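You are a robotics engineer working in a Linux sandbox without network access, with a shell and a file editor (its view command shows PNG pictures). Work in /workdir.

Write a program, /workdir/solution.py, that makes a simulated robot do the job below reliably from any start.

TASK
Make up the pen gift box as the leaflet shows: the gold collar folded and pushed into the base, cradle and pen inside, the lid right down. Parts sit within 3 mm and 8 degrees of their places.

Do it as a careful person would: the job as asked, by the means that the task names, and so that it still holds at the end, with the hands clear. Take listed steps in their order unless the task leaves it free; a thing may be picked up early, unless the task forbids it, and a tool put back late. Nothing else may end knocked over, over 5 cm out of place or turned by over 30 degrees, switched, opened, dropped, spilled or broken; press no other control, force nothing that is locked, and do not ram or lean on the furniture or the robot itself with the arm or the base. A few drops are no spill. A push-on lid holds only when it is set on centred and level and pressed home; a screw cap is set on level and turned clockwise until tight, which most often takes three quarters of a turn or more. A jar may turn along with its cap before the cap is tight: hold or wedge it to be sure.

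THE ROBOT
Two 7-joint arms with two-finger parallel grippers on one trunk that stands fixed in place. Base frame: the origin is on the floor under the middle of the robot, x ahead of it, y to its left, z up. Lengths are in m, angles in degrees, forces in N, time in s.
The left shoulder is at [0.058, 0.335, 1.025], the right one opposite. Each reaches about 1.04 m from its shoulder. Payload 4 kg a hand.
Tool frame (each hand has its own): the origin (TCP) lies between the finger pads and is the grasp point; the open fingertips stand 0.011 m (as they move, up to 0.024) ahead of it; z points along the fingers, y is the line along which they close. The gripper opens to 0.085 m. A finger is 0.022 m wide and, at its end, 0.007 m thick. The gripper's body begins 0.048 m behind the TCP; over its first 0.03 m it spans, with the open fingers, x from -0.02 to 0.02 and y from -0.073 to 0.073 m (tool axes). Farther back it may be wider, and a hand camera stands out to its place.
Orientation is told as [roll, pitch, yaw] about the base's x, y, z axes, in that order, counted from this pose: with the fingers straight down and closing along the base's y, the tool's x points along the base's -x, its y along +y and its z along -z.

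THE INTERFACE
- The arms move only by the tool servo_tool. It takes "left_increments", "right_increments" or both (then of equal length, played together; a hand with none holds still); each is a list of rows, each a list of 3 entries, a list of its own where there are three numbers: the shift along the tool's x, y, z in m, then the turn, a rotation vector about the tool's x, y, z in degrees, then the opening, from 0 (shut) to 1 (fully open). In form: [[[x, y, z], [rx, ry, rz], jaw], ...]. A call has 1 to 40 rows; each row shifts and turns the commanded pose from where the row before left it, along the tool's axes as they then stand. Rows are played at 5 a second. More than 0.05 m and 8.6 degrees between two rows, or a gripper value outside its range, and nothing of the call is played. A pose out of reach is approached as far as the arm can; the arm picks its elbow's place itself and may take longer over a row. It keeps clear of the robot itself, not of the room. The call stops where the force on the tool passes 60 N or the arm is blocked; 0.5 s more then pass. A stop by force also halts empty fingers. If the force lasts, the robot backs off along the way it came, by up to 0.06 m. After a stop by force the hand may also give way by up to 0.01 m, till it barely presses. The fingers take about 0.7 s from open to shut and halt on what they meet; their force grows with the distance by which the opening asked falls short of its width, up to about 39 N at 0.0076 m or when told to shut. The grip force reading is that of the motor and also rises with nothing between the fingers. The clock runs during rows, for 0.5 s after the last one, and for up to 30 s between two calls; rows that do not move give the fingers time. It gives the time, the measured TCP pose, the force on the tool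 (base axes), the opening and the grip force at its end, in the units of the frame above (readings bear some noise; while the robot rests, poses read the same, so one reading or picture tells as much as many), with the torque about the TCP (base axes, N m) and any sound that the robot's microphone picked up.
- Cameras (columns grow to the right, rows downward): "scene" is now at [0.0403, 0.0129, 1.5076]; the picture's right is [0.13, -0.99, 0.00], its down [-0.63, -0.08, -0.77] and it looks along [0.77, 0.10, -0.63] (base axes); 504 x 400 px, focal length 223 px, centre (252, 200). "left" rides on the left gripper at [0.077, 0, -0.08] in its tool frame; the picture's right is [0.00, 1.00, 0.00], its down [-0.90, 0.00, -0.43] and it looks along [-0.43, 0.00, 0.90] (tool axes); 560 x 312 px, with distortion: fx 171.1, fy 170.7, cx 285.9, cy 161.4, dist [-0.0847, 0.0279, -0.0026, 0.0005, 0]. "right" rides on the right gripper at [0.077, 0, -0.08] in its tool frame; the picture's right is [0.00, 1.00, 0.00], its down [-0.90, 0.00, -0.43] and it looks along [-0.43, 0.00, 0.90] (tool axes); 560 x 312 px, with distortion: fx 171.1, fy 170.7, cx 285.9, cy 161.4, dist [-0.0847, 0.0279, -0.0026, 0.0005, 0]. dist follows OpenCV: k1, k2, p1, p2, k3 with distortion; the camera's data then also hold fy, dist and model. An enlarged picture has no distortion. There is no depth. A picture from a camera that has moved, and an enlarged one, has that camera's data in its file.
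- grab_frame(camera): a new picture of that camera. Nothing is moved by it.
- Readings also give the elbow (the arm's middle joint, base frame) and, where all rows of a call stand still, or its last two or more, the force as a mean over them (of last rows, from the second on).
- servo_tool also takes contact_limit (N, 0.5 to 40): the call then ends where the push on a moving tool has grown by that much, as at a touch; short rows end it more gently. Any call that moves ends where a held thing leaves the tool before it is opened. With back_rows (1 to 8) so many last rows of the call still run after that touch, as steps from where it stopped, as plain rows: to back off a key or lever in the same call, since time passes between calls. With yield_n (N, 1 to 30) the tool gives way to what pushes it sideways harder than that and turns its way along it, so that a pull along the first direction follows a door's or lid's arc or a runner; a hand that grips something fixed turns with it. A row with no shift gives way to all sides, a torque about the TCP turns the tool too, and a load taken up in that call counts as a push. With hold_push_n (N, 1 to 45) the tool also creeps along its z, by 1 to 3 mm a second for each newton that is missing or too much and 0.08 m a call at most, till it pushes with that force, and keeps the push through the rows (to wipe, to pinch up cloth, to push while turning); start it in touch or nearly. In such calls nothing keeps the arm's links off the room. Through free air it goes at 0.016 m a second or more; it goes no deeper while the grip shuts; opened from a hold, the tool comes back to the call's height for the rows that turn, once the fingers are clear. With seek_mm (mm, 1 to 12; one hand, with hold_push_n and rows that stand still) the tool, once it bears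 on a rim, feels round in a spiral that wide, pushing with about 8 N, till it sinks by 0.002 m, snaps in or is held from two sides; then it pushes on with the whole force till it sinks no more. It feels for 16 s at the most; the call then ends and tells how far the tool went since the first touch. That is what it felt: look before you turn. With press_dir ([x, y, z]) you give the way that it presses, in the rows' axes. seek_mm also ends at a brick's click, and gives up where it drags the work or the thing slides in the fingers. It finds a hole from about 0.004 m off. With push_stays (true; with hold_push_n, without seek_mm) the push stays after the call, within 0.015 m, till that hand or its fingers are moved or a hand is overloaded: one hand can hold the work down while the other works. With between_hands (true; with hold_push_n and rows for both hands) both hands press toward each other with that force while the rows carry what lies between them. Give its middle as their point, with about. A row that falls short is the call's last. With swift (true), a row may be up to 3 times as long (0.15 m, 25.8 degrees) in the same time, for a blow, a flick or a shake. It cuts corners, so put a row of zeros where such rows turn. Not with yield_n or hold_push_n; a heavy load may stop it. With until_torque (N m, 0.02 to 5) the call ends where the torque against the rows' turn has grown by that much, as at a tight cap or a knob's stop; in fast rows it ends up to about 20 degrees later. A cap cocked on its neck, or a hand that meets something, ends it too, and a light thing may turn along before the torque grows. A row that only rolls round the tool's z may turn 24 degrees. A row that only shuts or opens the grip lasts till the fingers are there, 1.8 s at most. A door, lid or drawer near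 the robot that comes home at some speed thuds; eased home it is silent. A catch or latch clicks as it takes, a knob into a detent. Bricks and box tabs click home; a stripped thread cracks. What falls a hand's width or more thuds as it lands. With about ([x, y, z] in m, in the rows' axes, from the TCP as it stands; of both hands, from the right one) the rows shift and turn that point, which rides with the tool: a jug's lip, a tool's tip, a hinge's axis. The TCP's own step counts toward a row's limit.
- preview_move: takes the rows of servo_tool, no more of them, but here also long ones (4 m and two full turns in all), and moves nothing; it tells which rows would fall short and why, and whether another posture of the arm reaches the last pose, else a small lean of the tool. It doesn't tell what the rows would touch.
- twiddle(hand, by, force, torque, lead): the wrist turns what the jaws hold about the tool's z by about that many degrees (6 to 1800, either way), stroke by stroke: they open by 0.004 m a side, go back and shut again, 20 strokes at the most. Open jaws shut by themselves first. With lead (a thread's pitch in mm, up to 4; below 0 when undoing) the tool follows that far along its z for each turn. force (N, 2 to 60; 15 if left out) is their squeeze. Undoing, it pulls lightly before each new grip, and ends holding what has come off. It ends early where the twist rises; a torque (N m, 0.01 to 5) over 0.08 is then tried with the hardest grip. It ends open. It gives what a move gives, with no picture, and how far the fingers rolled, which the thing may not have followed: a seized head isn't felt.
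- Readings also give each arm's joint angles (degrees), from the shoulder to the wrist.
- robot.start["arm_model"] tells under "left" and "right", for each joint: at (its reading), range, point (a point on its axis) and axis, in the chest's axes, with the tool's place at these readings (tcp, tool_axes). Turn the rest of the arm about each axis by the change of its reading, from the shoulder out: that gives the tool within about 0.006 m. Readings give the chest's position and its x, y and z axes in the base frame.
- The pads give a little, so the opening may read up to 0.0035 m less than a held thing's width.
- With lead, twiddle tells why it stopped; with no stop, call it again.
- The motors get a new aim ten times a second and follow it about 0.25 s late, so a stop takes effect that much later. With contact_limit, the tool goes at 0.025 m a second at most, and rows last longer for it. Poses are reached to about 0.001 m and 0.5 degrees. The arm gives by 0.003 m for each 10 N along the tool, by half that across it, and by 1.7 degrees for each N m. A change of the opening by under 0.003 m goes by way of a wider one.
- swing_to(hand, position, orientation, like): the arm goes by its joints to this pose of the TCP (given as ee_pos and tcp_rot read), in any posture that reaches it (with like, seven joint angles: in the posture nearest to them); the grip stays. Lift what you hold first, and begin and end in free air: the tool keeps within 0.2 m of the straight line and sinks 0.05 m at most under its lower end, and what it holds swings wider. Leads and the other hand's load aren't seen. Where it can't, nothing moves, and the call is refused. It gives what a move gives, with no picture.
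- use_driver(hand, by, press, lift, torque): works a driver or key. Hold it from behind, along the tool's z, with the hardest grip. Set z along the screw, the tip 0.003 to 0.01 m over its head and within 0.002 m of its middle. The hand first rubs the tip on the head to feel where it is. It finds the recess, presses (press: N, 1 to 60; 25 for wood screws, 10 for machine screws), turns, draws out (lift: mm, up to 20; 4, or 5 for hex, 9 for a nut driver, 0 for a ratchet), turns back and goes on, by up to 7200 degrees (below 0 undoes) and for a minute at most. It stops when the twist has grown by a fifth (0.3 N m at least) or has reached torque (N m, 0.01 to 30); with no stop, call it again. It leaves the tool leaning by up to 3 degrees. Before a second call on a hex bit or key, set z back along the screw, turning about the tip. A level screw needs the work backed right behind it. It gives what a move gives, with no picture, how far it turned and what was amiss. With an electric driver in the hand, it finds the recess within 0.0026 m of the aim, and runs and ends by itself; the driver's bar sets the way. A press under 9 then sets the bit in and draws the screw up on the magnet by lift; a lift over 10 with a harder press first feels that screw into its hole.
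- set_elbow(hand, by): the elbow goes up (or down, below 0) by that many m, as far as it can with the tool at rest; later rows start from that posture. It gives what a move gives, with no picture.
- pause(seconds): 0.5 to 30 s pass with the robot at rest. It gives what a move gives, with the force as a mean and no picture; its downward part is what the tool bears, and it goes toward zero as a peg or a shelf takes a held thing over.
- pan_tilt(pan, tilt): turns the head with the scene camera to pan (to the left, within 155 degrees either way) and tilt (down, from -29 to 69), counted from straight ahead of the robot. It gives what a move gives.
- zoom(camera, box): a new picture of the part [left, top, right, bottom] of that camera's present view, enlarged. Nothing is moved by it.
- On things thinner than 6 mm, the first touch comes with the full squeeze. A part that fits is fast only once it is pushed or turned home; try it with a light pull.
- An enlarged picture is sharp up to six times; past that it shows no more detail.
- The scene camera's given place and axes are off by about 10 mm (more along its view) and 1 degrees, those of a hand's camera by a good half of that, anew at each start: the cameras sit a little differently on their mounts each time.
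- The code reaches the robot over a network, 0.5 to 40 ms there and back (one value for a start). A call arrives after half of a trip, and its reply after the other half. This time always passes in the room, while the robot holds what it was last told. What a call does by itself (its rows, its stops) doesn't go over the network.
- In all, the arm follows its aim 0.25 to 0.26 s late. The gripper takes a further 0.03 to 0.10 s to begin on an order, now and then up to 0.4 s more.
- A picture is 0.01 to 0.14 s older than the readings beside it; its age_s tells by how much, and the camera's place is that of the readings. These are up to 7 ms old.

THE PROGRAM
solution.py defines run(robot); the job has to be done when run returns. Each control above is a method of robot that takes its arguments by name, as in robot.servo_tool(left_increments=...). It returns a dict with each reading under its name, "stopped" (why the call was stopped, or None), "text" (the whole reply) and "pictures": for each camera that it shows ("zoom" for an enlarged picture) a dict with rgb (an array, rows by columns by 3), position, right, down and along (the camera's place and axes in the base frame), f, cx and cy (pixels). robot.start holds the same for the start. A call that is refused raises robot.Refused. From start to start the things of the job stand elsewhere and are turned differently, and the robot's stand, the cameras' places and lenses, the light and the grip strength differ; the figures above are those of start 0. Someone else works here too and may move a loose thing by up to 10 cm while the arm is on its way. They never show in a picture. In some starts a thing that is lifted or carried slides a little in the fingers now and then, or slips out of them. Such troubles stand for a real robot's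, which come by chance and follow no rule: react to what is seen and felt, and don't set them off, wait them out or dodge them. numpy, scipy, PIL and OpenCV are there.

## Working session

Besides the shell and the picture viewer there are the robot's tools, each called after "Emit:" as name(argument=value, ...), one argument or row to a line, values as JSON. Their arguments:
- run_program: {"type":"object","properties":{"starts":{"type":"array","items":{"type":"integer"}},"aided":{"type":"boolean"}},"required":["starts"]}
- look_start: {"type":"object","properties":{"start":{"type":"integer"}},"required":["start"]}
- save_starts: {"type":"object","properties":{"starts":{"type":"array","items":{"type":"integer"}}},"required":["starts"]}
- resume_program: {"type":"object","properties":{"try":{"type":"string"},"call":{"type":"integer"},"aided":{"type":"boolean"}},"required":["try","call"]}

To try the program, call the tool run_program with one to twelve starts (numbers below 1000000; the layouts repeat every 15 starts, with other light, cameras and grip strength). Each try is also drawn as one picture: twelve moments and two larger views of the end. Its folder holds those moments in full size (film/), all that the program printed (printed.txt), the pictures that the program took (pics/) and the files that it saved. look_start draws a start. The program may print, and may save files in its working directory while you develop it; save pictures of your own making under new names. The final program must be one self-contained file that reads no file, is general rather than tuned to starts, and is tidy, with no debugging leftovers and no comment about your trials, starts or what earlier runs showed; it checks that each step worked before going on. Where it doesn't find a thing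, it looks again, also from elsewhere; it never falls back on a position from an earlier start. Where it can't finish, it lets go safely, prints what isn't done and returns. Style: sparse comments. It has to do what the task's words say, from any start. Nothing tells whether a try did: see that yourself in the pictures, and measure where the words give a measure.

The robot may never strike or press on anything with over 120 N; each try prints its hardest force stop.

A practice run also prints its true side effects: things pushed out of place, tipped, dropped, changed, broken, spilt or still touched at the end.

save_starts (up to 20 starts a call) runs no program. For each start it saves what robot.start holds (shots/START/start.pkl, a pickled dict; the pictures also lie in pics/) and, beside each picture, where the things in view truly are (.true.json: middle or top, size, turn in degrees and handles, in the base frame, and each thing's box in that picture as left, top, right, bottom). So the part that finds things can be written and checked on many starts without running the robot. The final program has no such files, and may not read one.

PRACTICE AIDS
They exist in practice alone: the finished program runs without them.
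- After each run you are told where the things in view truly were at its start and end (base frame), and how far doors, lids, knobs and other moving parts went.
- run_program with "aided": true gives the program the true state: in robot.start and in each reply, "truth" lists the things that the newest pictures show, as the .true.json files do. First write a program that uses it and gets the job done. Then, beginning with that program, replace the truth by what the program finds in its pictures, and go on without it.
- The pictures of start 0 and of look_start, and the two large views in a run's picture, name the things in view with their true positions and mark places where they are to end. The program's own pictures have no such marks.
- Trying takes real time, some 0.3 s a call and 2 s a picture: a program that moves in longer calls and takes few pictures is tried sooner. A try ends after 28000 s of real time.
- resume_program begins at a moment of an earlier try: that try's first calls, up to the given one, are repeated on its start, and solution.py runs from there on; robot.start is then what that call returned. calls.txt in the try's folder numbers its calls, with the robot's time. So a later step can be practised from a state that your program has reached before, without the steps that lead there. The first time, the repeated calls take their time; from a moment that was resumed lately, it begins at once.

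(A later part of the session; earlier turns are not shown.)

```bash
cd /workdir; ls; wc -l dev/src/*; grep -n "def " dev/src/60_job.py
```

```text
dev
pics
runs
shots
solution.py
start0
tile.py
   69 dev/src/10_geom.py
  241 dev/src/20_arm.py
  190 dev/src/30_shapes.py
  256 dev/src/40_vision.py
  417 dev/src/50_bench.py
  634 dev/src/60_job.py
   79 dev/src/90_debug.py
 1886 total
5:    def __init__(self, robot):
9:    def placing_reach(self, box):
14:    def tray_reach(self, place):
21:    def working_reach(self, box):
30:    def handy(self, spot):
35:    def movable(self, name):
41:    def shift(self, name):
52:    def seated(self, name):
56:    def measure(self, name, arm):
68:    def measure_box(self, arm):
80:    def box_stands(self, view, within=0.0025):
90:    def hides_box(self, name):
101:    def prepare(self, name):
125:    def goal_for(self, name):
135:    def fetch(self, name):
145:    def hover(self, arm):
172:    def presser(self, thing, height, gap):
183:    def pinch_pose(self, arm, collar, k, bend=None, out=PINCH):
188:    def wall_pose(self, collar, k, bend, back=0.088):
194:    def creased(self):
197:    def plan_edge_grip(self, collar, arms):
220:    def take_blank(self):
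243:    def tray_place(self):
252:    def plan_wall_grip(self, collar, place):
265:    def line_up(self, arm, p, R):
272:    def shift_tray(self):
286:    def take_tray(self):
306:    def see_collar(self, guess, arms, *more_views):
319:    def present(self, holder, station):
333:    def pinch(self, arm, p, R):
342:    def crease_wall(self, holder, worker, collar, k):
352:    def crease_tabs(self, holder, worker, collar):
379:    def carry_tray(self, tray, place, height, step=0.02):
390:    def release_tray(self, tray):
397:    def off_centre(self, tray):
402:    def set_tray(self, tray):
414:    def fold_collar(self):
430:    def press_collar(self):
453:    def collar_step(self):
459:    def confirm(self, name, arm):
469:    def pack(self, name, insert):
477:    def insert_cradle(self):
489:    def over_cradle(self, p, R, room):
494:    def slide_pen(self):
505:    def insert_pen(self):
525:    def start_lid(self, arm):
548:    def insert_lid(self, arm):
555:    def lid_step(self):
573:    def recover(self):
593:    def release(self, arm):
598:    def put_tray_back(self, tray):
604:    def work(self):
629:def run(robot):
```

```bash
cd /workdir; cat dev/src/60_job.py
```

```text
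class Job(Bench):
    """The steps of the leaflet."""
    CREASED, SPRUNG, HELD, PINCH = 40, 53, 60, 0.034

    def __init__(self, robot):
        super().__init__(robot)
        self.measured = None

    def placing_reach(self, box):
        """The reach that the worse hand has to spare when it sets something into the box."""
        lean = box.facing(Y).yaw
        return min(arm.spare_reach(box.p + Z * 0.11, downward(lean + 90 + 90 * arm.side, 25)) for arm in self.arms)

    def tray_reach(self, place):
        """The reach to spare when both hands hold the tray over a place."""
        if abs(wrap(place.yaw - 90, 180)) > 35:
            return -1.0
        tray = Thing('collar', place.p + Z * 0.05, place.facing(Y).R, [self.HELD] * 4)
        return min(arm.spare_reach(*self.pinch_pose(arm, tray, k)) for arm, k in zip(self.arms, (2, 3)))

    def working_reach(self, box):
        """The reach to spare for the next work on the box where it stands."""
        if abs(wrap(box.yaw - 90, 180)) > 35 or box.lean > 2 or box.p[2] > self.table + 0.004:
            return -1.0
        if box.name != 'base':
            return self.placing_reach(box)
        pressing = max(arm.spare_reach(box.p + Z * 0.06, downward(box.facing(Y).yaw - 90, 12)) for arm in self.arms)
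        return min(pressing, self.tray_reach(box))

    def handy(self, spot):
        """The reach to spare at a new place for a thing: what is needed, and what is wished for."""
        placing = self.placing_reach(spot)
        return (self.working_reach(spot) - 0.01, placing - 0.025) if spot.name == self.box else (placing + 0.1, 0)

    def movable(self, name):
        with suppress(Setback):
            grip = self.choose_grip(self.things[name], self.free_spot(name, self.handy), self.arms)
            return grip is not None and grip.awkward in (None, name)
        return False

    def shift(self, name):
        """Moves a thing to a free place within easy reach."""
        spot = self.free_spot(name, self.handy)
        if name == self.box:
            self.measured = None
        arm = self.take(name, self.approach(name, spot))
        self.put_down(arm, spot)
        if name == self.box:
            self.measure_box(arm)
        self.park(arm)

    def seated(self, name):
        box = self.things[self.box]
        return Thing(name, box.at(Z * SEATS[name]), box.R)

    def measure(self, name, arm):
        """Measures a thing from two places; gives the views."""
        views = []
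        self.park(self.rig.other(arm))
        for swing in (0, 0, 0, 25, 25, 25):
            self.things.update({part: self.seated(part) for part in self.packed})
            self.look_from(arm, self.things[name].p + Z * 0.02, swing, 42 if views else 14)
            views = self.sight(name, arm, views)
            if len(views) == 2:
                return views
        raise Setback(f'the {name} does not lie still')

    def measure_box(self, arm):
        """Measures the box and what is in it."""
        views = self.measure(self.box, arm)
        for view in views:
            view.about = view.others(self.box) + solids(self.box, self.things[self.box].parts())
        for name in self.packed:
            self.things[name] = fit(views, self.seated(name), [0.003, 0.001, 0.001, 0, 2, 1, *KINDS[name].play], 0.005)
            DBG.fit('packed', views, self.things[name])  #DBG
        self.measured = self.things[self.box]
        self.park(arm)
        self.aim_scene(self.measured, self.picture('scene', self.measured.points(), 0.04))

    def box_stands(self, view, within=0.0025):
        """Whether the scene camera shows the box where it was measured."""
        box = self.measured
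        if not box or box is not self.things.get(self.box):
            return False
        seen = fit([view], box, [0.008, 0.008, 0, 0, 0, 4], 0.008)
        DBG.say('stands', seen.match, (seen.p - box.p) * 1e3, wrap(seen.yaw - box.yaw, 180), 'green', green_share(view, box))  #DBG
        shown = seen.match > 0.45 or green_share(view, box) > 0.8
        return shown and np.linalg.norm(seen.p - box.p) < within and abs(wrap(seen.yaw - box.yaw)) < 2

    def hides_box(self, name):
        """Whether a part has come to lie across the box where that was last measured."""
        hidden, place = self.box not in self.things, self.last_place(name)
        if self.measured is None or place is None or not self.measured.covers(place, 0.1) or (name in ('cradle', 'pen') and not hidden):
            return False
        box = self.things.setdefault(self.box, self.measured)
        across = any(box.covers(point, -0.004) for point in self.find(name).spread(0.9))
        if hidden and not across:
            self.lose(self.box, box.p)
        return across

    def prepare(self, name):
        """Looks over the table before a part goes in, and sees to it that the box stands measured and within reach."""
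        loose = [part for part in SEATS if part not in self.packed and self.box in ('base', 'base' if part == 'collar' else 'box')]
        self.survey(self.box, *loose)
        stands = self.box_stands(self.overview)
        if not stands and name in loose and self.hides_box(name):
            if name != 'collar':
                self.shift(name)
            elif self.creased():
                self.shift_tray()
            else:
                return
            self.survey(self.box, *loose)
        for _ in range(4):
            box = self.find(self.box)
            if self.working_reach(box) < 0.003:
                self.shift(self.box)
            elif not stands:
                self.measure_box(self.nearest(box.p))
            else:
                return
            stands = True
        raise Setback('the box does not stay within reach')

    def goal_for(self, name):
        """The place of a part: under the middle of the collar's top edges, or for the pen in its cradle."""
        box = self.things[self.box]
        if name == 'pen':
            shift = (self.things['cradle'].p - box.p) @ box.R * [0.5, 0.5, 0]
        else:
            edges = [crease + axes[:, 0] * FLAP for crease, axes in (flap_frame(k, box.form[k]) for k in range(4))]
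            shift = [(edges[2][0] + edges[3][0]) / 2, (edges[0][1] + edges[1][1]) / 2]
        return self.seated(name).nudged(shift)

    def fetch(self, name):
        grip = self.approach(name, self.goal_for(name))
        if grip.awkward in (self.box, *SEATS) and self.movable(grip.awkward):
            self.shift(grip.awkward)
            grip = self.approach(name, self.goal_for(name))
        arm = self.take(name, grip)
        if abs(arm.load.R[1, 0]) > sin(3):
            raise Setback(f'the {name} sits askew in the fingers')
        return arm

    def hover(self, arm):
        """Holds the load just over its place, and gives the tool pose at that place."""
        name, height, top, within = arm.load.name, self.CARRY, KINDS[self.box].height, 0.0025
        for _ in range(7):
            goal = self.turned_for(arm, arm.load, self.goal_for(name))
            p, R = arm.load.hand_for(goal)
            if arm.spare_reach(p + Z * (top - SEATS[name]), R) < -0.004:
                raise Setback('the box is out of reach')
            arm.travel(p + Z * (height - SEATS[name]), R)
            view = self.picture('scene', np.r_[self.things[self.box].points(), arm.carried.points()], 0.02)
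            if not self.box_stands(view, within):
                arm.travel(arm.p + Y * arm.side * 0.26 + Z * (self.CARRY + 0.02 - height), R)
                self.measure_box(self.rig.other(arm))
                height, within = self.CARRY, 0.006
                continue
            self.check_load(arm, view)
            before, (p, R) = (p, R), arm.load.hand_for(goal)
            if np.linalg.norm(p - before[0]) < 0.002 and np.linalg.norm(turn_of(R @ before[1].T)) < 1.5 and height < self.CARRY:
                break
            height = top + 0.012
        else:
            raise Setback(f'the {name} does not come to rest over the box')
        arm.move(np.r_[p[:2], arm.p[2] - 0.002], R)
        arm.ease_down(p + Z * (top + 0.003 - SEATS[name]), R, 3)
        DBG.say('poised', name, DBG.off(name, goal))  #DBG
        return p, R

    def presser(self, thing, height, gap):
        """A hand, brought over the thing, and its pose with both fingertips on the long axis at that height."""
        arms = sorted(self.arms, key=lambda arm: -arm.side * thing.p[1])
        options = [(arm, downward(thing.facing(Y).yaw - 90, tilt)) for tilt in (0, 6, 12) for arm in arms]
        arm, R = next((option for option in options if option[0].spare_reach(thing.p + Z * 0.07, option[1]) > 0), options[-2])
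        self.park(self.rig.other(arm))
        p = thing.p + Z * height + R[:, 0] * (0.011 if R[2, 0] > 0.01 else 0) - R[:, 2] * fingertip(gap)
        self.rise(arm, 0.1)
        arm.travel(np.r_[p[:2], self.table + 0.12], R, gap)
        return arm, p, R

    def pinch_pose(self, arm, collar, k, bend=None, out=PINCH):
        """The tool pose that pinches a flap over its top edge."""
        crease, axes = collar.flap(k, bend)
        return crease + axes[:, 0] * out, frame(-axes[:, 0], axes[:, 1] * (arm.side if k < 2 else -arm.side))

    def wall_pose(self, collar, k, bend, back=0.088):
        """The tool pose that pinches a long wall from its end."""
        crease, axes = collar.flap(k, bend)
        away = np.sign(collar.flap(k, 0)[1][0, 0])
        return crease + axes[:, 0] * 0.021 - collar.R[:, 0] * back, frame(collar.R[:, 0], axes[:, 0] * away)

    def creased(self):
        return min(self.find('collar').form[2:]) > 20

    def plan_edge_grip(self, collar, arms):
        """The best grip across a flat end tab, with the collar turned so that this tab is at its +x end."""
        options = []
        for arm, way, tilt, depth in product(arms, (1, -1), (0, 20), (0.009, 0.004)):
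            turned = collar.facing(collar.R[:, 0] * way)
            crease, axes = turned.flap(2)
            R = turned.R @ downward(180, tilt) if depth < 0.005 else downward(turned.yaw + 180, tilt)
            p = crease + axes[:, 0] * 0.021 + R[:, 2] * (depth - fingertip(0.047))
            sunk = self.table - (p + finger_points(0.047) @ R.T)[:, 2].min()
            if sunk > 0:
                p += Z * sunk + R[:, 0] * 0.02 * sin(tilt) * [1, 1, 0]
            # Card that is down on the table is caught only by the corners of leaning fingers.
            low = min((crease + axes @ [0.021, edge, 0])[2] for edge in (HINGE_Y, -HINGE_Y)) < self.table + 0.004
            swing = wrap(bearing(R[:, 0]) - bearing(p - arm.shoulder))
            spare = arm.spare_reach(p + Z * 0.05, R)
            if turned.form[2] < 20 and spare > 0 and abs(swing) < 130 and (tilt or not low):
                crowded, blocker = self.crowding(p + np.r_[finger_points(0.06), finger_points(0.045)] @ R.T, 'collar')
                cost = tilt / 20 + abs(swing) / 90 + max(0, 0.03 - spare) * 30 + 1200 * crowded - 200 * depth
                options.append((Grip(cost, arm, p, R, 0.056 if low or turned.lean > 2 else 0.064, blocker), turned, low))
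        if not options:
            raise Setback('no tab of the collar is within reach')
        return min(options, key=lambda option: option[0].cost)

    def take_blank(self):
        """Grips a flat end tab across its edges and lifts the collar."""
        views = []
        for _ in range(7):
            (_, arm, p, R, gap, blocker), collar, low = self.plan_edge_grip(self.things['collar'], [arm] if views else self.arms)
            if len(views) == 2:
                break
            self.park(self.rig.other(arm))
            self.rise(arm, 0.07)
            arm.travel(p + Z * (0.05 if views else 0.11), R, 0.064)
            views = self.sight('collar', arm, views)
        else:
            raise Setback('the collar does not lie still')
        DBG.say('edge grip', _, blocker, arm.name, low, collar.lean, np.degrees(R[2]))  #DBG
        if max(collar.form[:2]) > self.CREASED and (blocker or collar.lean > 6):
            self.shift_tray()
            raise Setback('the collar had to be laid straight')
        arm.travel(p + Z * 0.022, R, gap)
        self.grasp(arm, p, R, collar, 0.006 * low)
        arm.move(arm.p + Z * 0.05, step=0.012)
        self.rise(arm, 0.125)
        return arm

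    def tray_place(self):
        """A place where both hands reach the creased collar: its block, unless that is unhandy and there is room elsewhere."""
        support = self.things['support']
        place = self.lying('collar', support.p, support.yaw, BLOCK_HEIGHT)
        if self.tray_reach(place) < 0.01 or self.crowding(place.spread(), 'support', 'collar')[1]:
            with suppress(Setback):
                return self.free_spot('collar', lambda spot: (self.tray_reach(spot) - 0.01, 0))
        return place

    def plan_wall_grip(self, collar, place):
        options = []
        for arm, way in product(self.arms, (1, -1)):
            tray = collar.facing(way * collar.R[:, 0])
            poses = [self.pinch_pose(arm, at, 0, tray.form[0], 0.04) for at in (tray, place.facing(Y))]
            spare = min(arm.spare_reach(p + lift, R) for p, R in poses for lift in (0, Z * 0.05 - R[:, 2] * 0.04))
            if spare > 0 and tray.form[0] > 30:
                p, R = poses[0]
                options.append((abs(wrap(bearing(R[:, 0]) - bearing(p - arm.shoulder))) + max(0, 0.04 - spare) * 3000, arm, p, R, tray))
        if not options:
            raise Setback('no wall of the collar is within reach')
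        return min(options, key=lambda option: option[0])[1:]

    def line_up(self, arm, p, R):
        """Brings the fingers in front of a flap that is to be pinched at this pose."""
        self.rise(arm, 0.1)
        arm.travel(p - R[:, 2] * 0.04 + Z * 0.05, R, 0.016)
        arm.raise_elbow(self.table + 0.4)
        arm.move(p - R[:, 2] * 0.04, R)

    def shift_tray(self):
        """Moves the creased collar by a long wall to where both hands reach it."""
        place = self.tray_place()
        arm, p, R, tray = self.plan_wall_grip(self.things['collar'], place)
        self.park(self.rig.other(arm))
        self.line_up(arm, p, R)
        self.pinch(arm, p, R)
        arm.carry(tray)
        arm.origin = place
        del self.things['collar']
        arm.move(arm.within_reach(p + Z * 0.05, R), step=0.012)
        arm.carry(self.see_collar(arm.carried, [arm]))
        self.put_back(arm)

    def take_tray(self):
        """Pinches both tabs of the creased collar where it lies; gives the tray."""
        for _ in range(3):
            self.measure('collar', self.nearest(self.things['collar'].p))
            tray = self.things['collar'].facing(Y)
            poses = {arm: self.pinch_pose(arm, tray, k, out=0.04) for arm, k in zip(self.arms, (2, 3))}
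            fingers = np.vstack([p + finger_points(0.016) @ R.T for p, R in poses.values()])
            if self.tray_reach(tray) > 0 and tray.lean < 6 and not self.crowding(fingers, 'collar', 'support')[1]:
< truncated lines 294-315 >
...t sit in the fingers')
        self.bends = collar.form
        return collar

    def present(self, holder, station):
        """Holds the collar's floor at the station."""
        for _ in range(3):
            if not holder.gripping:
                raise Setback('the collar has slipped out')
            collar = self.see_collar(holder.carried, [holder])
            holder.carry(collar)
            if np.linalg.norm(collar.at(-X * HINGE_X) - station.at(-X * HINGE_X)) < 0.0025 and np.linalg.norm(collar.p - station.p) < 0.002:
                break
            holder.sync()
            holder.move(*holder.load.hand_for(station), rows=3)
            holder.move(rows=1)
        return collar

    def pinch(self, arm, p, R):
        arm.settle(0.001)
        arm.move(p, R, step=0.015)
        arm.move(gap=0.0, rows=5)
        arm.move(rows=2)
        DBG.say('pinch', arm.name, arm.width, arm.force, self.rig.other(arm).force)  #DBG
        if not 0.0006 < arm.width < 0.004:
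            raise Setback('the fingers missed the card')

    def crease_wall(self, holder, worker, collar, k):
        start = collar.form[k]
        worker.move(*self.wall_pose(collar, k, start, 0.135), 0.032)
        self.pinch(worker, *self.wall_pose(collar, k, start))
        bends = [*np.linspace(start, 112, 19)[1:], *np.linspace(112, 60, 8)[1:]]
        holder.load.form[k] = self.bends[k] = self.SPRUNG
        self.rig.play({worker: [(*self.wall_pose(collar, k, bend), 0.0) for bend in bends]})
        worker.move(gap=0.017, rows=3)
        worker.move(worker.p - collar.R[:, 0] * 0.06)

    def crease_tabs(self, holder, worker, collar):
        """Takes a tab in each hand and bends both; gives the tray as it then hangs."""
        worker.move(*self.pinch_pose(worker, collar, 3, out=0.078), 0.036)
        self.pinch(worker, *self.pinch_pose(worker, collar, 3))
        worker.carry(collar)
        worker.origin, holder.load = holder.origin, None
        holder.move(gap=0.068, rows=3)
        holder.move(holder.p + Z * 0.04)
        seen = self.see_collar(collar.nudged([0, 0, -0.005, 0, 3.5, 0, 0, 0, -3.5, 3.5]), [holder])
        holder.move(holder.p + collar.R[:, 0] * 0.05)
        holder.travel(*self.pinch_pose(holder, seen, 2, out=0.09), 0.036)
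        holder.raise_elbow(self.table + 0.4)
        self.pinch(holder, *self.pinch_pose(holder, seen, 2))
        holder.carry(seen)
        holder.move(*self.pinch_pose(holder, collar, 2, seen.form[2]), rows=3)
        turns = [(seen.form[2], collar.form[3]), (55, 115), (115, 55), (self.HELD, self.HELD)]
        bends = np.vstack([np.linspace(a, b, int(np.abs(np.subtract(a, b)).max() / 5) + 2)[1:] for a, b in zip(turns, turns[1:])])
        self.bends = np.r_[collar.form[:2], self.SPRUNG, self.SPRUNG]
        tray = Thing('collar', collar.p, collar.R, [*collar.form[:2], self.HELD, self.HELD])
        try:
            self.rig.play({arm: [(*self.pinch_pose(arm, collar, k, bend), 0.0) for bend in bends[:, k - 2]] for arm, k in ((holder, 2), (worker, 3))})
        finally:
            for arm in self.arms:
                arm.carry(tray)
        DBG.say('swept', holder.force, worker.force)  #DBG
        return tray

    def carry_tray(self, tray, place, height, step=0.02):
        """Moves both hands together so that the tray comes to a height over a place."""
        p, R = place.p + Z * height, place.facing(tray.R[:, 0]).R
        turn = turn_of(R @ tray.R.T)
        n = int(max(np.linalg.norm(p - tray.p) / step, np.linalg.norm(turn) / 4)) + 1
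        for arm in self.arms:
            arm.carry(tray)
        self.rig.play({arm: [(tray.p + (p - tray.p) * t + spin(turn * t) @ (arm.p - tray.p), spin(turn * t) @ arm.R, arm.gap)
                             for t in [*np.arange(1, n + 1) / n, 1.0]] for arm in self.arms})
        return tray.placed(p, R)

    def release_tray(self, tray):
        self.things['collar'] = Thing('collar', tray.p, tray.R, [*tray.form[:2], self.SPRUNG, self.SPRUNG])
        for arm in self.arms:
            arm.load = None
        self.rig.play({arm: arm.line(gap=0.017, rows=4) for arm in self.arms})
        self.rig.play({arm: arm.line(arm.p - arm.R[:, 2] * 0.05, rows=4) for arm in self.arms})

    def off_centre(self, tray):
        """How far the worse end of the tray is beside its place over the base."""
        base = self.things['base'].facing(tray.R[:, 0])
        return max(np.abs((tray.at(end) - base.at(end)) @ base.R)[:2].max() for end in (X * HINGE_X, -X * HINGE_X))

    def set_tray(self, tray):
        base = self.things['base']
        tray = self.carry_tray(tray, base, 0.085)
        for height in (0.05, 0.03, 0.03, 0.03):
            tray = self.carry_tray(tray, base, height)
            if not self.box_stands(self.picture('scene', base.points(), 0.04), 0.007):
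                raise Setback('the base has been moved')
            tray = self.see_collar(tray, self.arms)
            if height < 0.04 and self.off_centre(tray) < 0.001:
                break
        self.release_tray(self.carry_tray(tray, base, BASE_HEIGHT, 0.004))

    def fold_collar(self):
        """Creases all four walls in the air; gives the tray, held by both tabs."""
        holder = self.take_blank()
        worker = self.rig.other(holder)
        station = Thing('collar', [0.6, 0, self.table + 0.144], spin(90 * holder.side * Z))
        holder.travel(*holder.load.hand_for(station))
        p, R = self.wall_pose(station, 0, 0, 0.17)
        worker.travel(p + Z * 0.04, R, 0.032)
        collar = self.present(holder, station)
        for k in sorted((0, 1), key=lambda k: station.flap(k, 0)[0][0]):
            for _ in range(3):
                if collar.form[k] < self.CREASED:
                    self.crease_wall(holder, worker, collar, k)
                    collar = self.present(holder, station)
        return self.crease_tabs(holder, worker, collar)

    def press_collar(self):
        base = self.things[self.box]
        arm, bottom, _ = self.presser(base, FLOOR + CARD, 0.076)
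        if self.box == 'base':
            tray = self.things['collar'] = self.see_collar(self.things['collar'], [arm])
            DBG.say('on rim', self.off_centre(tray), tray.lean, DBG.where('base', 'collar'))  #DBG
            if self.off_centre(tray) > 0.0025 or abs(tray.R[2, 1]) > sin(2.3):
                raise Setback('the collar does not sit squarely on the base')
        arm.move(bottom + Z * 0.026, step=0.02)
        arm.settle(0.001)
        short = arm.lower(bottom, 17, 0.016)
        DBG.say('pressed', short, arm.force, arm.width, (arm.pos-bottom)*1e3, DBG.where('base'))  #DBG
        arm.move(np.r_[bottom[:2], arm.pos[2] + 0.012], step=0.006)
        self.rise(arm, 0.12)
        if short > 0.006:
            raise Setback('the collar did not go down')
        for name in ('base', 'collar'):
            self.things.pop(name, None)
        self.box, self.things['box'] = 'box', Thing('box', base.p, base.R)
        self.measure_box(arm)
        if short > 0.003 or self.measured.form[4:].mean() > 0.0025:
            raise Setback('the collar is not right down')

    def collar_step(self):
        self.prepare('collar')
        if self.box == 'base':
            self.set_tray(self.take_tray() if self.creased() else self.fold_collar())
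        self.press_collar()

    def confirm(self, name, arm):
        """Measures whether a part lies in its place, and counts it as packed if so."""
        self.packed = [part for part in self.packed if part != name] + [name]
        self.measure_box(arm)
        part, seat = self.things[name], self.seated(name)
        if part.match < 0.55 or part.lean > 1.5 or np.hypot(*(part.p - seat.p)[:2]) > 0.0026:
            self.packed.remove(name)
            self.lose(name, seat.p)
        return name in self.packed

    def pack(self, name, insert):
        self.prepare(name)
        place = self.last_place(name)
        if place is not None and self.on_box(name, place) and self.confirm(name, self.nearest(place)):
            return
        if not self.confirm(name, insert()):
            raise Setback(f'the {name} is not in its place')

    def insert_cradle(self):
        arm = self.fetch('cradle')
        for _ in range(4):
            p, R = self.hover(arm)
            short = arm.lower(p, 8, 0.008)
            DBG.say('cradle down', (arm.pos - p) * 1e3, arm.force)  #DBG
            if short < 0.008:
                self.let_go(arm, 0.0033)
                return arm
            arm.move(p + Z * self.CARRY, step=0.015)
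        raise Setback('the cradle does not go in')

    def over_cradle(self, p, R, room):
        """The position raised until the fingertips stay that far over the cradle."""
        lowest = (p + finger_points(PEN_WIDTH) @ R.T)[:, 2].min()
        return p + Z * max(0.0, self.seated('cradle').p[2] + CRADLE_HEIGHT + room - lowest)

    def slide_pen(self):
        """Draws a pen that lies too far along the cradle to the middle of it."""
        goal = self.goal_for('pen')
        _, arm, p, R, _, _ = self.approach('pen', goal)
        pen, p = self.things['pen'], self.over_cradle(p, R, -0.001)
        arm.travel(p + Z * 0.025, R, PEN_WIDTH + 0.004)
        self.grasp(arm, p, R, pen)
        arm.move(arm.p + Z * 0.002)
        arm.move(arm.p + (goal.p - pen.p) * [1, 1, 0], rows=3)
        return arm

    def insert_pen(self):
        off = (self.find('pen').p - self.seated('pen').p) @ self.things[self.box].R
        if all(np.abs(off) < (0.012, 0.004, 0.007)):
            arm = self.slide_pen()
        else:
            arm = self.fetch('pen')
            p, R = self.hover(arm)
            p = self.over_cradle(p, R, 0.001)
            arm.move(p + Z * 0.004, rows=3)
            arm.settle(0.0005)
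            if arm.lower(p, 2.5) > 0.0015:
                arm.move(arm.pos + Z * 0.002, rows=2)
            DBG.say('pen down', (arm.pos - p) * 1e3, arm.force, DBG.where('pen', 'cradle'))  #DBG
        # Between the walls the fingers open only a little, and could catch the cradle's ridge: they open wide just above.
        arm.load = None
        arm.move(gap=PEN_WIDTH + 0.003, rows=4)
        arm.move(arm.p + Z * 0.005, rows=2)
        self.let_go(arm, 0.009)
        return arm

    def start_lid(self, arm):
        """Sets the lid on gently, and aims anew where its rim lands on the collar's edge; gives the tool pose with it right down."""
        aside = 0.0
        for force in (7.5, 7.5, 7.5, 7.5, 11, 14):
            p, R = self.hover(arm)
            held, box = arm.load, self.things['box']
            self.check_load(arm)
            DBG.say('last look', (arm.load.p - held.p) * 1e3)  #DBG
            if np.linalg.norm(arm.load.p - held.p) > 0.002:
                continue
            p = p + box.R[:, 1] * aside
            if arm.ease_down(p + Z * 0.007, R, force) < 0.0025:
                return p, R
            arm.move(rows=3)
            touch = (arm.pos + np.cross(Z, arm.read('torque')) / max(arm.force[2], 5.0) - box.p) @ box.R[:, 1]
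            DBG.say('LANDED', (arm.pos - p) * 1e3, arm.force, touch * 1e3)  #DBG
            arm.move(np.r_[arm.p[:2], p[2] + 0.025], step=0.008)
            if abs(touch) > 0.015:
                aside += np.copysign(0.001, touch)
            else:
                aside, self.measured = 0.0, None
        raise Setback('the lid does not go on')

    def insert_lid(self, arm):
        # A lid that has begun to go on is never lifted again: it would draw the collar out.
        p, R = self.start_lid(arm)
        arm.ease_down(p, R, 22 - arm.force[2])
        DBG.say('lid push', arm.pos[2] - p[2], arm.force, arm.read('torque'))  #DBG
        self.let_go(arm)

    def lid_step(self):
        self.prepare('lid')
        if self.box == 'box':
            self.insert_lid(self.fetch('lid'))
            box = self.things['box']
            self.box, self.packed = 'closed', []
            self.things = {'closed': Thing('closed', box.p, box.R)}
        arm, top, _ = self.presser(self.things['closed'], BASE_HEIGHT + LID_HEIGHT, 0.076)
        arm.move(top + Z * 0.014, step=0.02)
        short = arm.lower(top - Z * 0.003, 12, 0.008) - 0.003
        DBG.say('lid press', short, arm.force, arm.read('torque'))  #DBG
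        self.rise(arm, 0.1)
        self.measure_box(arm)
        if short > 0.003 or self.measured.form[2] > 0.003:
            raise Setback('the lid is not right down')
        if np.abs(self.measured.form[:2]).max() > 0.0025:
            raise Setback('the lid is not centred')

    def recover(self):
        """Frees the hands: what they still hold is set down, what they have lost is noted."""
        for arm in self.arms:
            arm.sync()
        bearer = max(self.arms, key=lambda arm: (bool(arm.load), arm.gripping))
        if bearer.load:
            held, holders = bearer.carried, [arm for arm in self.arms if arm.gripping]
            if len(holders) == 2 and all(arm.load for arm in holders):
                self.put_tray_back(held)
            elif holders:
                carrier = bearer if bearer.gripping else holders[0]
                carrier.carry(held)
                carrier.origin = bearer.origin
                self.release(self.rig.other(carrier))
                self.put_back(carrier)
            else:
                self.lose(held.name, held.p)
        for arm in self.arms:
            self.release(arm)

    def release(self, arm):
        if arm.load or arm.gap == 0:
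            self.let_go(arm, 0.016 if arm.gap == 0 else 0.0033)
        self.park(arm)

    def put_tray_back(self, tray):
        place = self.tray_place()
        tray = self.carry_tray(tray, tray, max(0.0, self.table + 0.07 - tray.p[2]))
        tray = self.carry_tray(tray, place, 0.06)
        self.release_tray(self.carry_tray(tray, place, 0.004, 0.008))

    def work(self):
        steps = {'measuring the table': self.calibrate,
                 'collar': self.collar_step,
                 'cradle': lambda: self.pack('cradle', self.insert_cradle),
                 'pen': lambda: self.pack('pen', self.insert_pen),
                 'lid': self.lid_step}
        left, setbacks = list(steps), 0
        while left and setbacks < 8:
            try:
                if setbacks:
                    self.recover()
                DBG.step(left[0])  #DBG
                steps[left[0]]()
                DBG.say('DONE', left[0], DBG.where('base', 'collar', 'cradle', 'pen', 'lid'))  #DBG
                left, setbacks = left[1:], 0
            except Exception as why:
                print(f'{left[0]}: {why}')
                DBG.trace()  #DBG
                setbacks += 1
        for tidy_up in (self.recover, *[lambda arm=arm: self.release(arm) for arm in self.arms]):
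            with suppress(Exception):
                tidy_up()
        print('Not done: ' + ', '.join(left) if left else 'The gift box is made up.')


def run(robot):
    DBG.begin(robot)  #DBG
    Job(robot).work()
    DBG.end()  #DBG
```

```bash
cd /workdir; cat dev/src/20_arm.py; cat dev/plan.py; cat dev/lidlog.py; sed -n 1,200p dev/faults.py
```

```text
class Chain:
    """Kinematics of one arm, with the last joint unlimited."""

    def __init__(self, model, chest):
        self.zero = np.radians(model['at'])
        self.low, self.high = np.radians(model['range']).T
        self.low[6], self.high[6] = -np.inf, np.inf
        self.points = np.array(model['point']) + chest
        self.axes = np.array([unit(a) for a in model['axis']])
        self.tcp, self.tool = np.array(model['tcp']) + chest, np.array(model['tool_axes']).T

    def forward(self, q):
        R, t, points, axes = np.eye(3), np.zeros(3), [], []
        turns = Rotation.from_rotvec(self.axes * (q - self.zero)[:, None]).as_matrix()
        for point, axis, turn in zip(self.points, self.axes, turns):
            points.append(R @ point + t)
            axes.append(R @ axis)
            t, R = t + R @ (point - turn @ point), R @ turn
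        return R @ self.tcp + t, R @ self.tool, np.array(points), np.array(axes)

    def inverse(self, p, R, q):
        for _ in range(25):
            at, tool, points, axes = self.forward(q)
            error = np.r_[p - at, 0.3 * np.radians(turn_of(R @ tool.T))]
            if np.linalg.norm(error) < 0.002:
                break
            J = np.r_[np.cross(axes, at - points).T, 0.3 * axes.T]
            for _ in range(2):
                step = J.T @ np.linalg.solve(J @ J.T + 1e-4 * np.eye(6), error)
                J[:, (q + step > self.high) | (q + step < self.low)] = 0
            q = np.clip(q + step * 0.3 / max(0.3, np.abs(step).max()), self.low, self.high)
        return q


class Arm:
    """One arm. p, R and gap are its commanded position, axes and opening; load is what it holds, in the tool frame."""
    WRIST, REACH, FOLDED = 0.3095, 0.722, 0.27

    def __init__(self, rig, name):
        self.rig, self.name = rig, name
        self.side = 1 if name == 'left' else -1
        self.chain = Chain(rig.now['arm_model'][name], np.array(rig.now['chest position']))
        self.shoulder = self.chain.points[1]
        self.gap, self.load, self.origin = OPEN, None, None
        self.sync()

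    def read(self, key):
        return np.array(self.rig.now[f'{self.name}_{key}'], float)

    @property
    def pos(self):
        return self.read('ee_pos')

    @property
    def axes(self):
        return Rotation.from_euler('xyz', self.read('tcp_rot'), degrees=True).as_matrix() @ np.diag([-1.0, 1.0, -1.0])

    @property
    def width(self):
        return float(self.read('width'))

    @property
    def force(self):
        return self.read('ft_force')

    @property
    def carried(self):
        return self.load.carried_by(self.pos, self.axes)

    @property
    def gripping(self):
        return self.width > self.gap + (0.0006 if self.gap == 0 else 0.002)

    @property
    def astray(self):
        return np.linalg.norm(self.pos - self.p) > 0.01 or np.linalg.norm(turn_of(self.axes @ self.R.T)) > 5

    def carry(self, thing):
        self.load = thing.seen_from(self.pos, self.axes)

    def sync(self):
        self.p, self.R = self.pos, self.axes

    def body(self, whole):
        """Convex parts of the gripper, or of the whole arm, where they now are."""
        p, R = self.pos, self.axes
        parts = [p + points @ R.T for points in gripper_shape(self.width)]
        if whole:
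            joints = [self.shoulder, self.read('elbow'), p - self.WRIST * R[:, 2], p - 0.13 * R[:, 2]]
            ball = np.array([0.064 * unit(way) for way in product((-1, 0, 1), repeat=3) if any(way)])
            parts += [np.r_[a + ball, b + ball] for a, b in zip(joints, joints[1:])]
            parts.append(p + block((0.02, 0.105), 0.05, (-0.125, -0.068)) @ R.T)
        return parts

    def spare_reach(self, p, R):
        span = np.linalg.norm(p - self.WRIST * R[:, 2] - self.shoulder)
        return min(self.REACH - span, span - self.FOLDED)

    def within_reach(self, p, R):
        """The position moved level, toward or away from the shoulder, until the arm reaches it."""
        outward = p - self.WRIST * R[:, 2] - self.shoulder
        level = np.hypot(*outward[:2])
        least, most = (np.sqrt(max(span ** 2 - outward[2] ** 2, 0.01)) for span in (self.FOLDED, self.REACH))
        return p + unit(outward * [1, 1, 0]) * (np.clip(level, least, most) - level)

    def rows(self, poses):
        rows, (p, R) = [], (self.p, self.R)
        for p1, R1, gap in poses:
            rows.append([(R.T @ (p1 - p)).tolist(), turn_of(R.T @ R1).tolist(), float(np.clip(gap / OPEN, 0, 1))])
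            p, R = p1, R1
        return rows

    def line(self, p=None, R=None, gap=None, step=0.04, rows=1):
        """Poses along a straight move from the commanded pose."""
        shift = np.zeros(3) if p is None else p - self.p
        turn = np.zeros(3) if R is None else turn_of(R @ self.R.T)
        widen = 0.0 if gap is None else gap - self.gap
        n = int(np.ceil(max(rows, np.linalg.norm(shift) / step - 1e-6, np.linalg.norm(turn) / 8)))
        return [(self.p + shift * t, spin(turn * t) @ self.R, self.gap + widen * t) for t in np.arange(1, n + 1) / n]

    def move(self, p=None, R=None, gap=None, step=0.04, rows=1):
        self.rig.play({self: self.line(p, R, gap, step, rows)})

    def lower(self, p, force, beyond=0.0):
        """Goes down to p and a way beyond, until it pushes with the force; gives how far over p it ends."""
        free, end = self.force[2], p - Z * beyond
        if self.rig.play({self: self.line(end, step=0.003 if force < 5 else 0.002)}, contact_limit=force):
            while self.p[2] > end[2] + 1e-6 and self.force[2] - free < force:
                self.move(np.r_[p[:2], max(end[2], self.p[2] - 0.002)])
        return self.pos[2] - p[2]

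    def ease_down(self, p, R, force):
        """Goes down to p in short steps that make up for the arm's own error, unless that takes the force; gives how far over p it ends."""
        free = self.force[2]
        for _ in range(40):
            error, turn = self.pos - p, turn_of(self.axes @ R.T)
            DBG.say('ease', error * 1e3, turn, self.force, self.read('torque'))  #DBG
            if error[2] < 0.0005 or self.force[2] - free > force:
                break
            self.p = self.p + 0.5 * (self.pos - self.p) * [1, 1, 0]
            self.R = spin(0.5 * turn * (np.abs(turn) > 0.35)) @ self.R
            step = min(error[2], 0.002 if np.hypot(*error[:2]) < 0.001 else 0.0007)
            self.move(np.r_[p[:2], self.p[2] - step], R)
        return error[2]

    def settle(self, tolerance=0.0006, tries=3):
        """Makes up for the arm's own error at the commanded pose."""
        p, R = self.p, self.R
        for _ in range(tries):
            if np.linalg.norm(self.pos - p) < tolerance and np.linalg.norm(turn_of(self.axes @ R.T)) < 0.35:
                break
            self.sync()
            self.move(p, R, rows=2)

    def sweep(self, p, R):
        """Poses to p, R that turn about the vertical the way round that the wrist allows."""
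        x, y, z, w = Rotation.from_matrix(R @ self.R.T).as_quat()
        yaw = wrap(2 * np.degrees(np.arctan2(z, w)))
        lean = turn_of(spin(-yaw * Z) @ R @ self.R.T)

        def pose(t, yaw):
            axes = spin(yaw * t * Z) @ spin(lean * t) @ self.R
            return self.within_reach(self.p + (p - self.p) * t, axes), axes, self.gap

        def wrist_strain(yaw):
            q, worst = np.radians(self.read('joint angles')), 0.0
            for t in np.linspace(0, 1, 3 + int(abs(yaw) / 30))[1:]:
                q = self.chain.inverse(*pose(t, yaw)[:2], q)
                worst = max(worst, abs(np.degrees(q[6])))
            return worst

        if wrist_strain(yaw) > 172:
            yaw = min(yaw, yaw - np.copysign(360, yaw), key=wrist_strain)
        n = int(max(np.linalg.norm(p - self.p) / 0.035, np.hypot(yaw, np.linalg.norm(lean)) / 8)) + 1
        return [pose(t, yaw) for t in np.arange(1, n + 1) / n]

    def travel(self, p, R, gap=None):
        self.gap = self.gap if gap is None else gap
        poses = self.sweep(p, R)
        self.rig.play({self: poses + poses[-1:]})

    def raise_elbow(self, height):
        if self.read('elbow')[2] < height - 0.02:
            self.rig.call('set_elbow', hand=self.name, by=float(height - self.read('elbow')[2]))

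    def unwind(self, posture):
        """Brings the joints back toward a posture that leaves them room, with the tool where it is."""
        if np.abs(self.read('joint angles') - posture).max() > 20:
            with suppress(Setback):
                self.rig.call('swing_to', hand=self.name, position=self.pos.tolist(), orientation=self.read('tcp_rot').tolist(), like=posture)
            self.sync()


class Rig:
    """The robot with its latest readings."""

    def __init__(self, robot):
        self.robot, self.now, self.still = robot, dict(robot.start), True
        self.left, self.right = self.arms = Arm(self, 'left'), Arm(self, 'right')

    def call(self, tool, **arguments):
        try:
            reply = getattr(self.robot, tool)(**arguments)
        except self.robot.Refused as refusal:
            raise Setback(f'{tool} was refused: {refusal}')
        self.now.update(reply)
        self.still = tool in ('pause', 'zoom', 'grab_frame')
        return reply

    def rest(self):
        if not self.still:
            self.call('pause', seconds=0.5)

    def other(self, arm):
        return self.right if arm is self.left else self.left

    def play(self, ways, **options):
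        """Plays equally long lists of poses, one for each arm. True if an asked-for touch ended it."""
        repeats = 0
        while all(ways.values()):
            rows = {f'{arm.name}_increments': arm.rows(way[:40]) for arm, way in ways.items()}
            reply = self.call('servo_tool', **rows, **options)
            for arm, way in ways.items():
                arm.p, arm.R, arm.gap = way[:40][-1]
            why = reply['stopped'] or next((key for key in reply if 'out of reach' in key and any(arm.astray for arm in ways)), None)
            if not why:
                ways = {arm: way[40:] for arm, way in ways.items()}
                continue
            for arm in ways:
                arm.sync()
            if 'as much as was asked' in why:
                return True
            repeats += 1
            if 'left the tool' not in why or any(arm.load for arm in ways) or repeats > 2:
                raise Setback(why)
            arm, way = next(iter(ways.items()))
            near = int(np.argmin([np.linalg.norm(p - arm.p) + 0.003 * np.linalg.norm(turn_of(R @ arm.R.T)) for p, R, _ in way]))
            ways = {arm: way[near:] for arm, way in ways.items()}
        return False


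PLAN = {0: [('lid', 0, 2, 0, 'stay')], 1: [('lid', 0, -2, 0, 'stay')], 2: [('lid', 2, 0, 0, 'stay')], 3: [('lid', 0, -2.3, 0, 'stay')], 4: [('lid', 2.3, 0, 0, 'stay')], 5: [('lid', -2.3, 0, 0, 'stay')],
        6: [('lid', 0, 0, 1.3, 'stay')], 7: [('lid', 2, 2, 0, 'stay')], 8: [], 9: [], 10: [], 11: [], 12: [], 13: [], 14: []}
import sys, glob, re
for d in sorted(d for p in sys.argv[1:] for d in glob.glob(f'/workdir/runs/{p}*')):
    L = open(d+'/log.txt').read(); L = L[L.index('===== lid'):].split('\n'); out = []; on = False
    for l in L:
        if 'poised lid' in l: on = True; out.append('\n   POISED ' + l.split('poised lid')[1].split('yaw')[0].strip()); continue
        if 'last look' in l: out.append('look' + re.sub(' +', ' ', l.split('last look')[1]))
        if 'FAULT' in l: out.append(l.split('FAULT')[1])
        if ' ease ' in l and on:
            v = [float(x) for x in re.findall(r'-?\d+\.\d*', l[l.index('ease'):])]
            if v[8] > 2: out.append('%.1f:%.0fN' % (v[2], v[8]))
        if 'LANDED' in l: out.append('\n   LANDED' + re.sub(' +', ' ', l.split('LANDED')[1]))
        if 'lid push' in l: on = False; out.append('PUSH %.1f' % (float(l.split()[4])*1e3))
        if 'lid press' in l: out.append('PRESS %.1f' % (float(l.split()[4])*1e3))
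        if 'SLIDE' in l: out.append('slide')
        if 'SETBACK' in l: out.append('SETBACK(%s)' % l.split('SETBACK')[1].split(' at ')[0][-22:])
        if len(out) > 45: break
    print(d.split('/')[-1], ' '.join(out))
LAYOUT = {(0.802, 0.118): 0, (0.817, 0.106): 1, (0.856, 0.149): 2, (0.832, 0.013): 3, (0.816, 0.15): 4, (0.812, 0.073): 5, (0.826, 0.268): 6, (0.783, 0.039): 7, (0.752, -0.098): 8, (0.82, -0.001): 9, (0.839, 0.035): 10, (0.81, 0.165): 11, (0.816, -0.023): 12, (0.833, 0.131): 13, (0.801, -0.074): 14}
class Faulty(Job):
    faults = set(); stop_after = None
    def once(self, name):
        if name in self.faults:
            self.faults.remove(name); DBG.say('FAULT', name); return True
    def drop(self, *arms):
        for gaps in ([a.width + 0.012 for a in arms], [a.gap for a in arms]):
            with suppress(Exception):
                self.rig.call('servo_tool', **{a.name + '_increments': [[[0, 0, 0], [0, 0, 0], min(1, g / OPEN)]] * 5 for a, g in zip(arms, gaps)})
        DBG.say('dropped', DBG.where('base', 'collar', 'cradle', 'pen', 'lid'))
        raise Setback('the held thing left the tool')
    def set_tray(self, tray):
        if self.once('putback'): raise Setback('injected')
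        if self.once('traydrop'):
            base = self.things['base']
            self.carry_tray(tray, tray.placed((tray.p + base.p) / 2 * [1, 1, 0] + Z * self.table, tray.R), 0.08); self.drop(*self.arms)
        if self.once('onetab'):
            self.carry_tray(tray, self.things['base'], 0.085); self.drop(self.rig.left)
        super().set_tray(tray)
    def carry_tray(self, tray, place, height, step=0.02):
        if step == 0.004 and self.once('offcentre'): place = place.nudged([0.001, 0.004])
        return super().carry_tray(tray, place, height, step)
    def take_blank(self):
        arm = super().take_blank()
        if self.once('flatdrop'):
            far = 'far' in self.faults
            spot = self.free_spot('collar', lambda s: (min(arm.spare_reach(*arm.load.hand_for(s.facing(arm.carried.R[:, 0]))) - 0.005, s.p[0] - 0.72*far), 0))
            p, R = arm.load.hand_for(spot.facing(arm.carried.R[:, 0])); arm.travel(p + Z * 0.06, R); self.drop(arm)
        return arm
    def present(self, holder, station):
        if self.once('stationdrop') or (self.bends[:2].max() > 40 and self.once('halfdrop')): self.drop(holder)
        return super().present(holder, station)
    def check_load(self, arm, *views):
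        if views and self.once(arm.load.name + 'drop'): self.drop(arm)
        super().check_load(arm, *views)
    def hover(self, arm):
        p, R = super().hover(arm)
        if self.once(arm.load.name + 'low'): self.drop(arm)
        if self.once(arm.load.name + 'off'):
            p = p + self.things[self.box].R[:, 0] * 0.004; arm.move(arm.p + self.things[self.box].R[:, 0] * 0.004)
        for f in list(self.faults):
            if isinstance(f, tuple) and f[0] == arm.load.name and (f[4:] and self.measured is self.__dict__.setdefault('first', self.measured) or not f[4:] and self.once(f)):
                box = self.things[self.box]; d = box.R @ [f[1] * 1e-3, f[2] * 1e-3, 0]; turn = spin(f[3] * Z); c = self.goal_for(f[0]).p
                p = c + turn @ (p - c) + d; R = turn @ R; arm.move(np.r_[p[:2], arm.p[2]], R, rows=2)
        return p, R
    rolled = ()
    def choose_grip(self, thing, goal, arms):
        for r in (5, 10):
            if 'roll%d' % r in self.faults and thing.name not in self.rolled:
                g = self.plan_grip(thing, arms, goal, (r, -r)) or self.plan_grip(thing, self.arms, goal, (r, -r))
                if g: return g
        return super().choose_grip(thing, goal, arms)
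    def take(self, name, grip):
        DBG.say('take', name, 'roll', np.degrees(grip.R[2, 1]))
        self.rolled = (*self.rolled, name)
        return super().take(name, grip)
    def movable(self, name):
        return 'direct' not in self.faults and super().movable(name)
    def lid_step(self):
        if 'short' not in self.faults: super().lid_step()
    def pack(self, *a):
        if 'short' not in self.faults: super().pack(*a)
def run(robot):
    DBG.begin(robot)
    job = Faulty(robot)
    job.layout = LAYOUT[tuple(DBG.T['pen box base']['centre'][:2])]; job.faults = set(PLAN[job.layout])
    if job.once('displaced'):
        job.calibrate(); job.survey('base', 'collar'); arm = job.take_blank(); c = arm.origin
        p, R = arm.load.hand_for(c.placed(c.p + SHIFT[job.layout], c.R))
        arm.travel(p + Z * 0.05, R); arm.lower(p - Z * 0.012, 2.5); job.let_go(arm); job.park(arm)
        DBG.say('displaced', DBG.where('collar')); robot.start.update({k: v for k, v in job.rig.now.items() if k not in ('pictures', 'arm_model')})
        faults = job.faults; job = Faulty(robot); job.faults = faults
    job.work()
    DBG.end()
```

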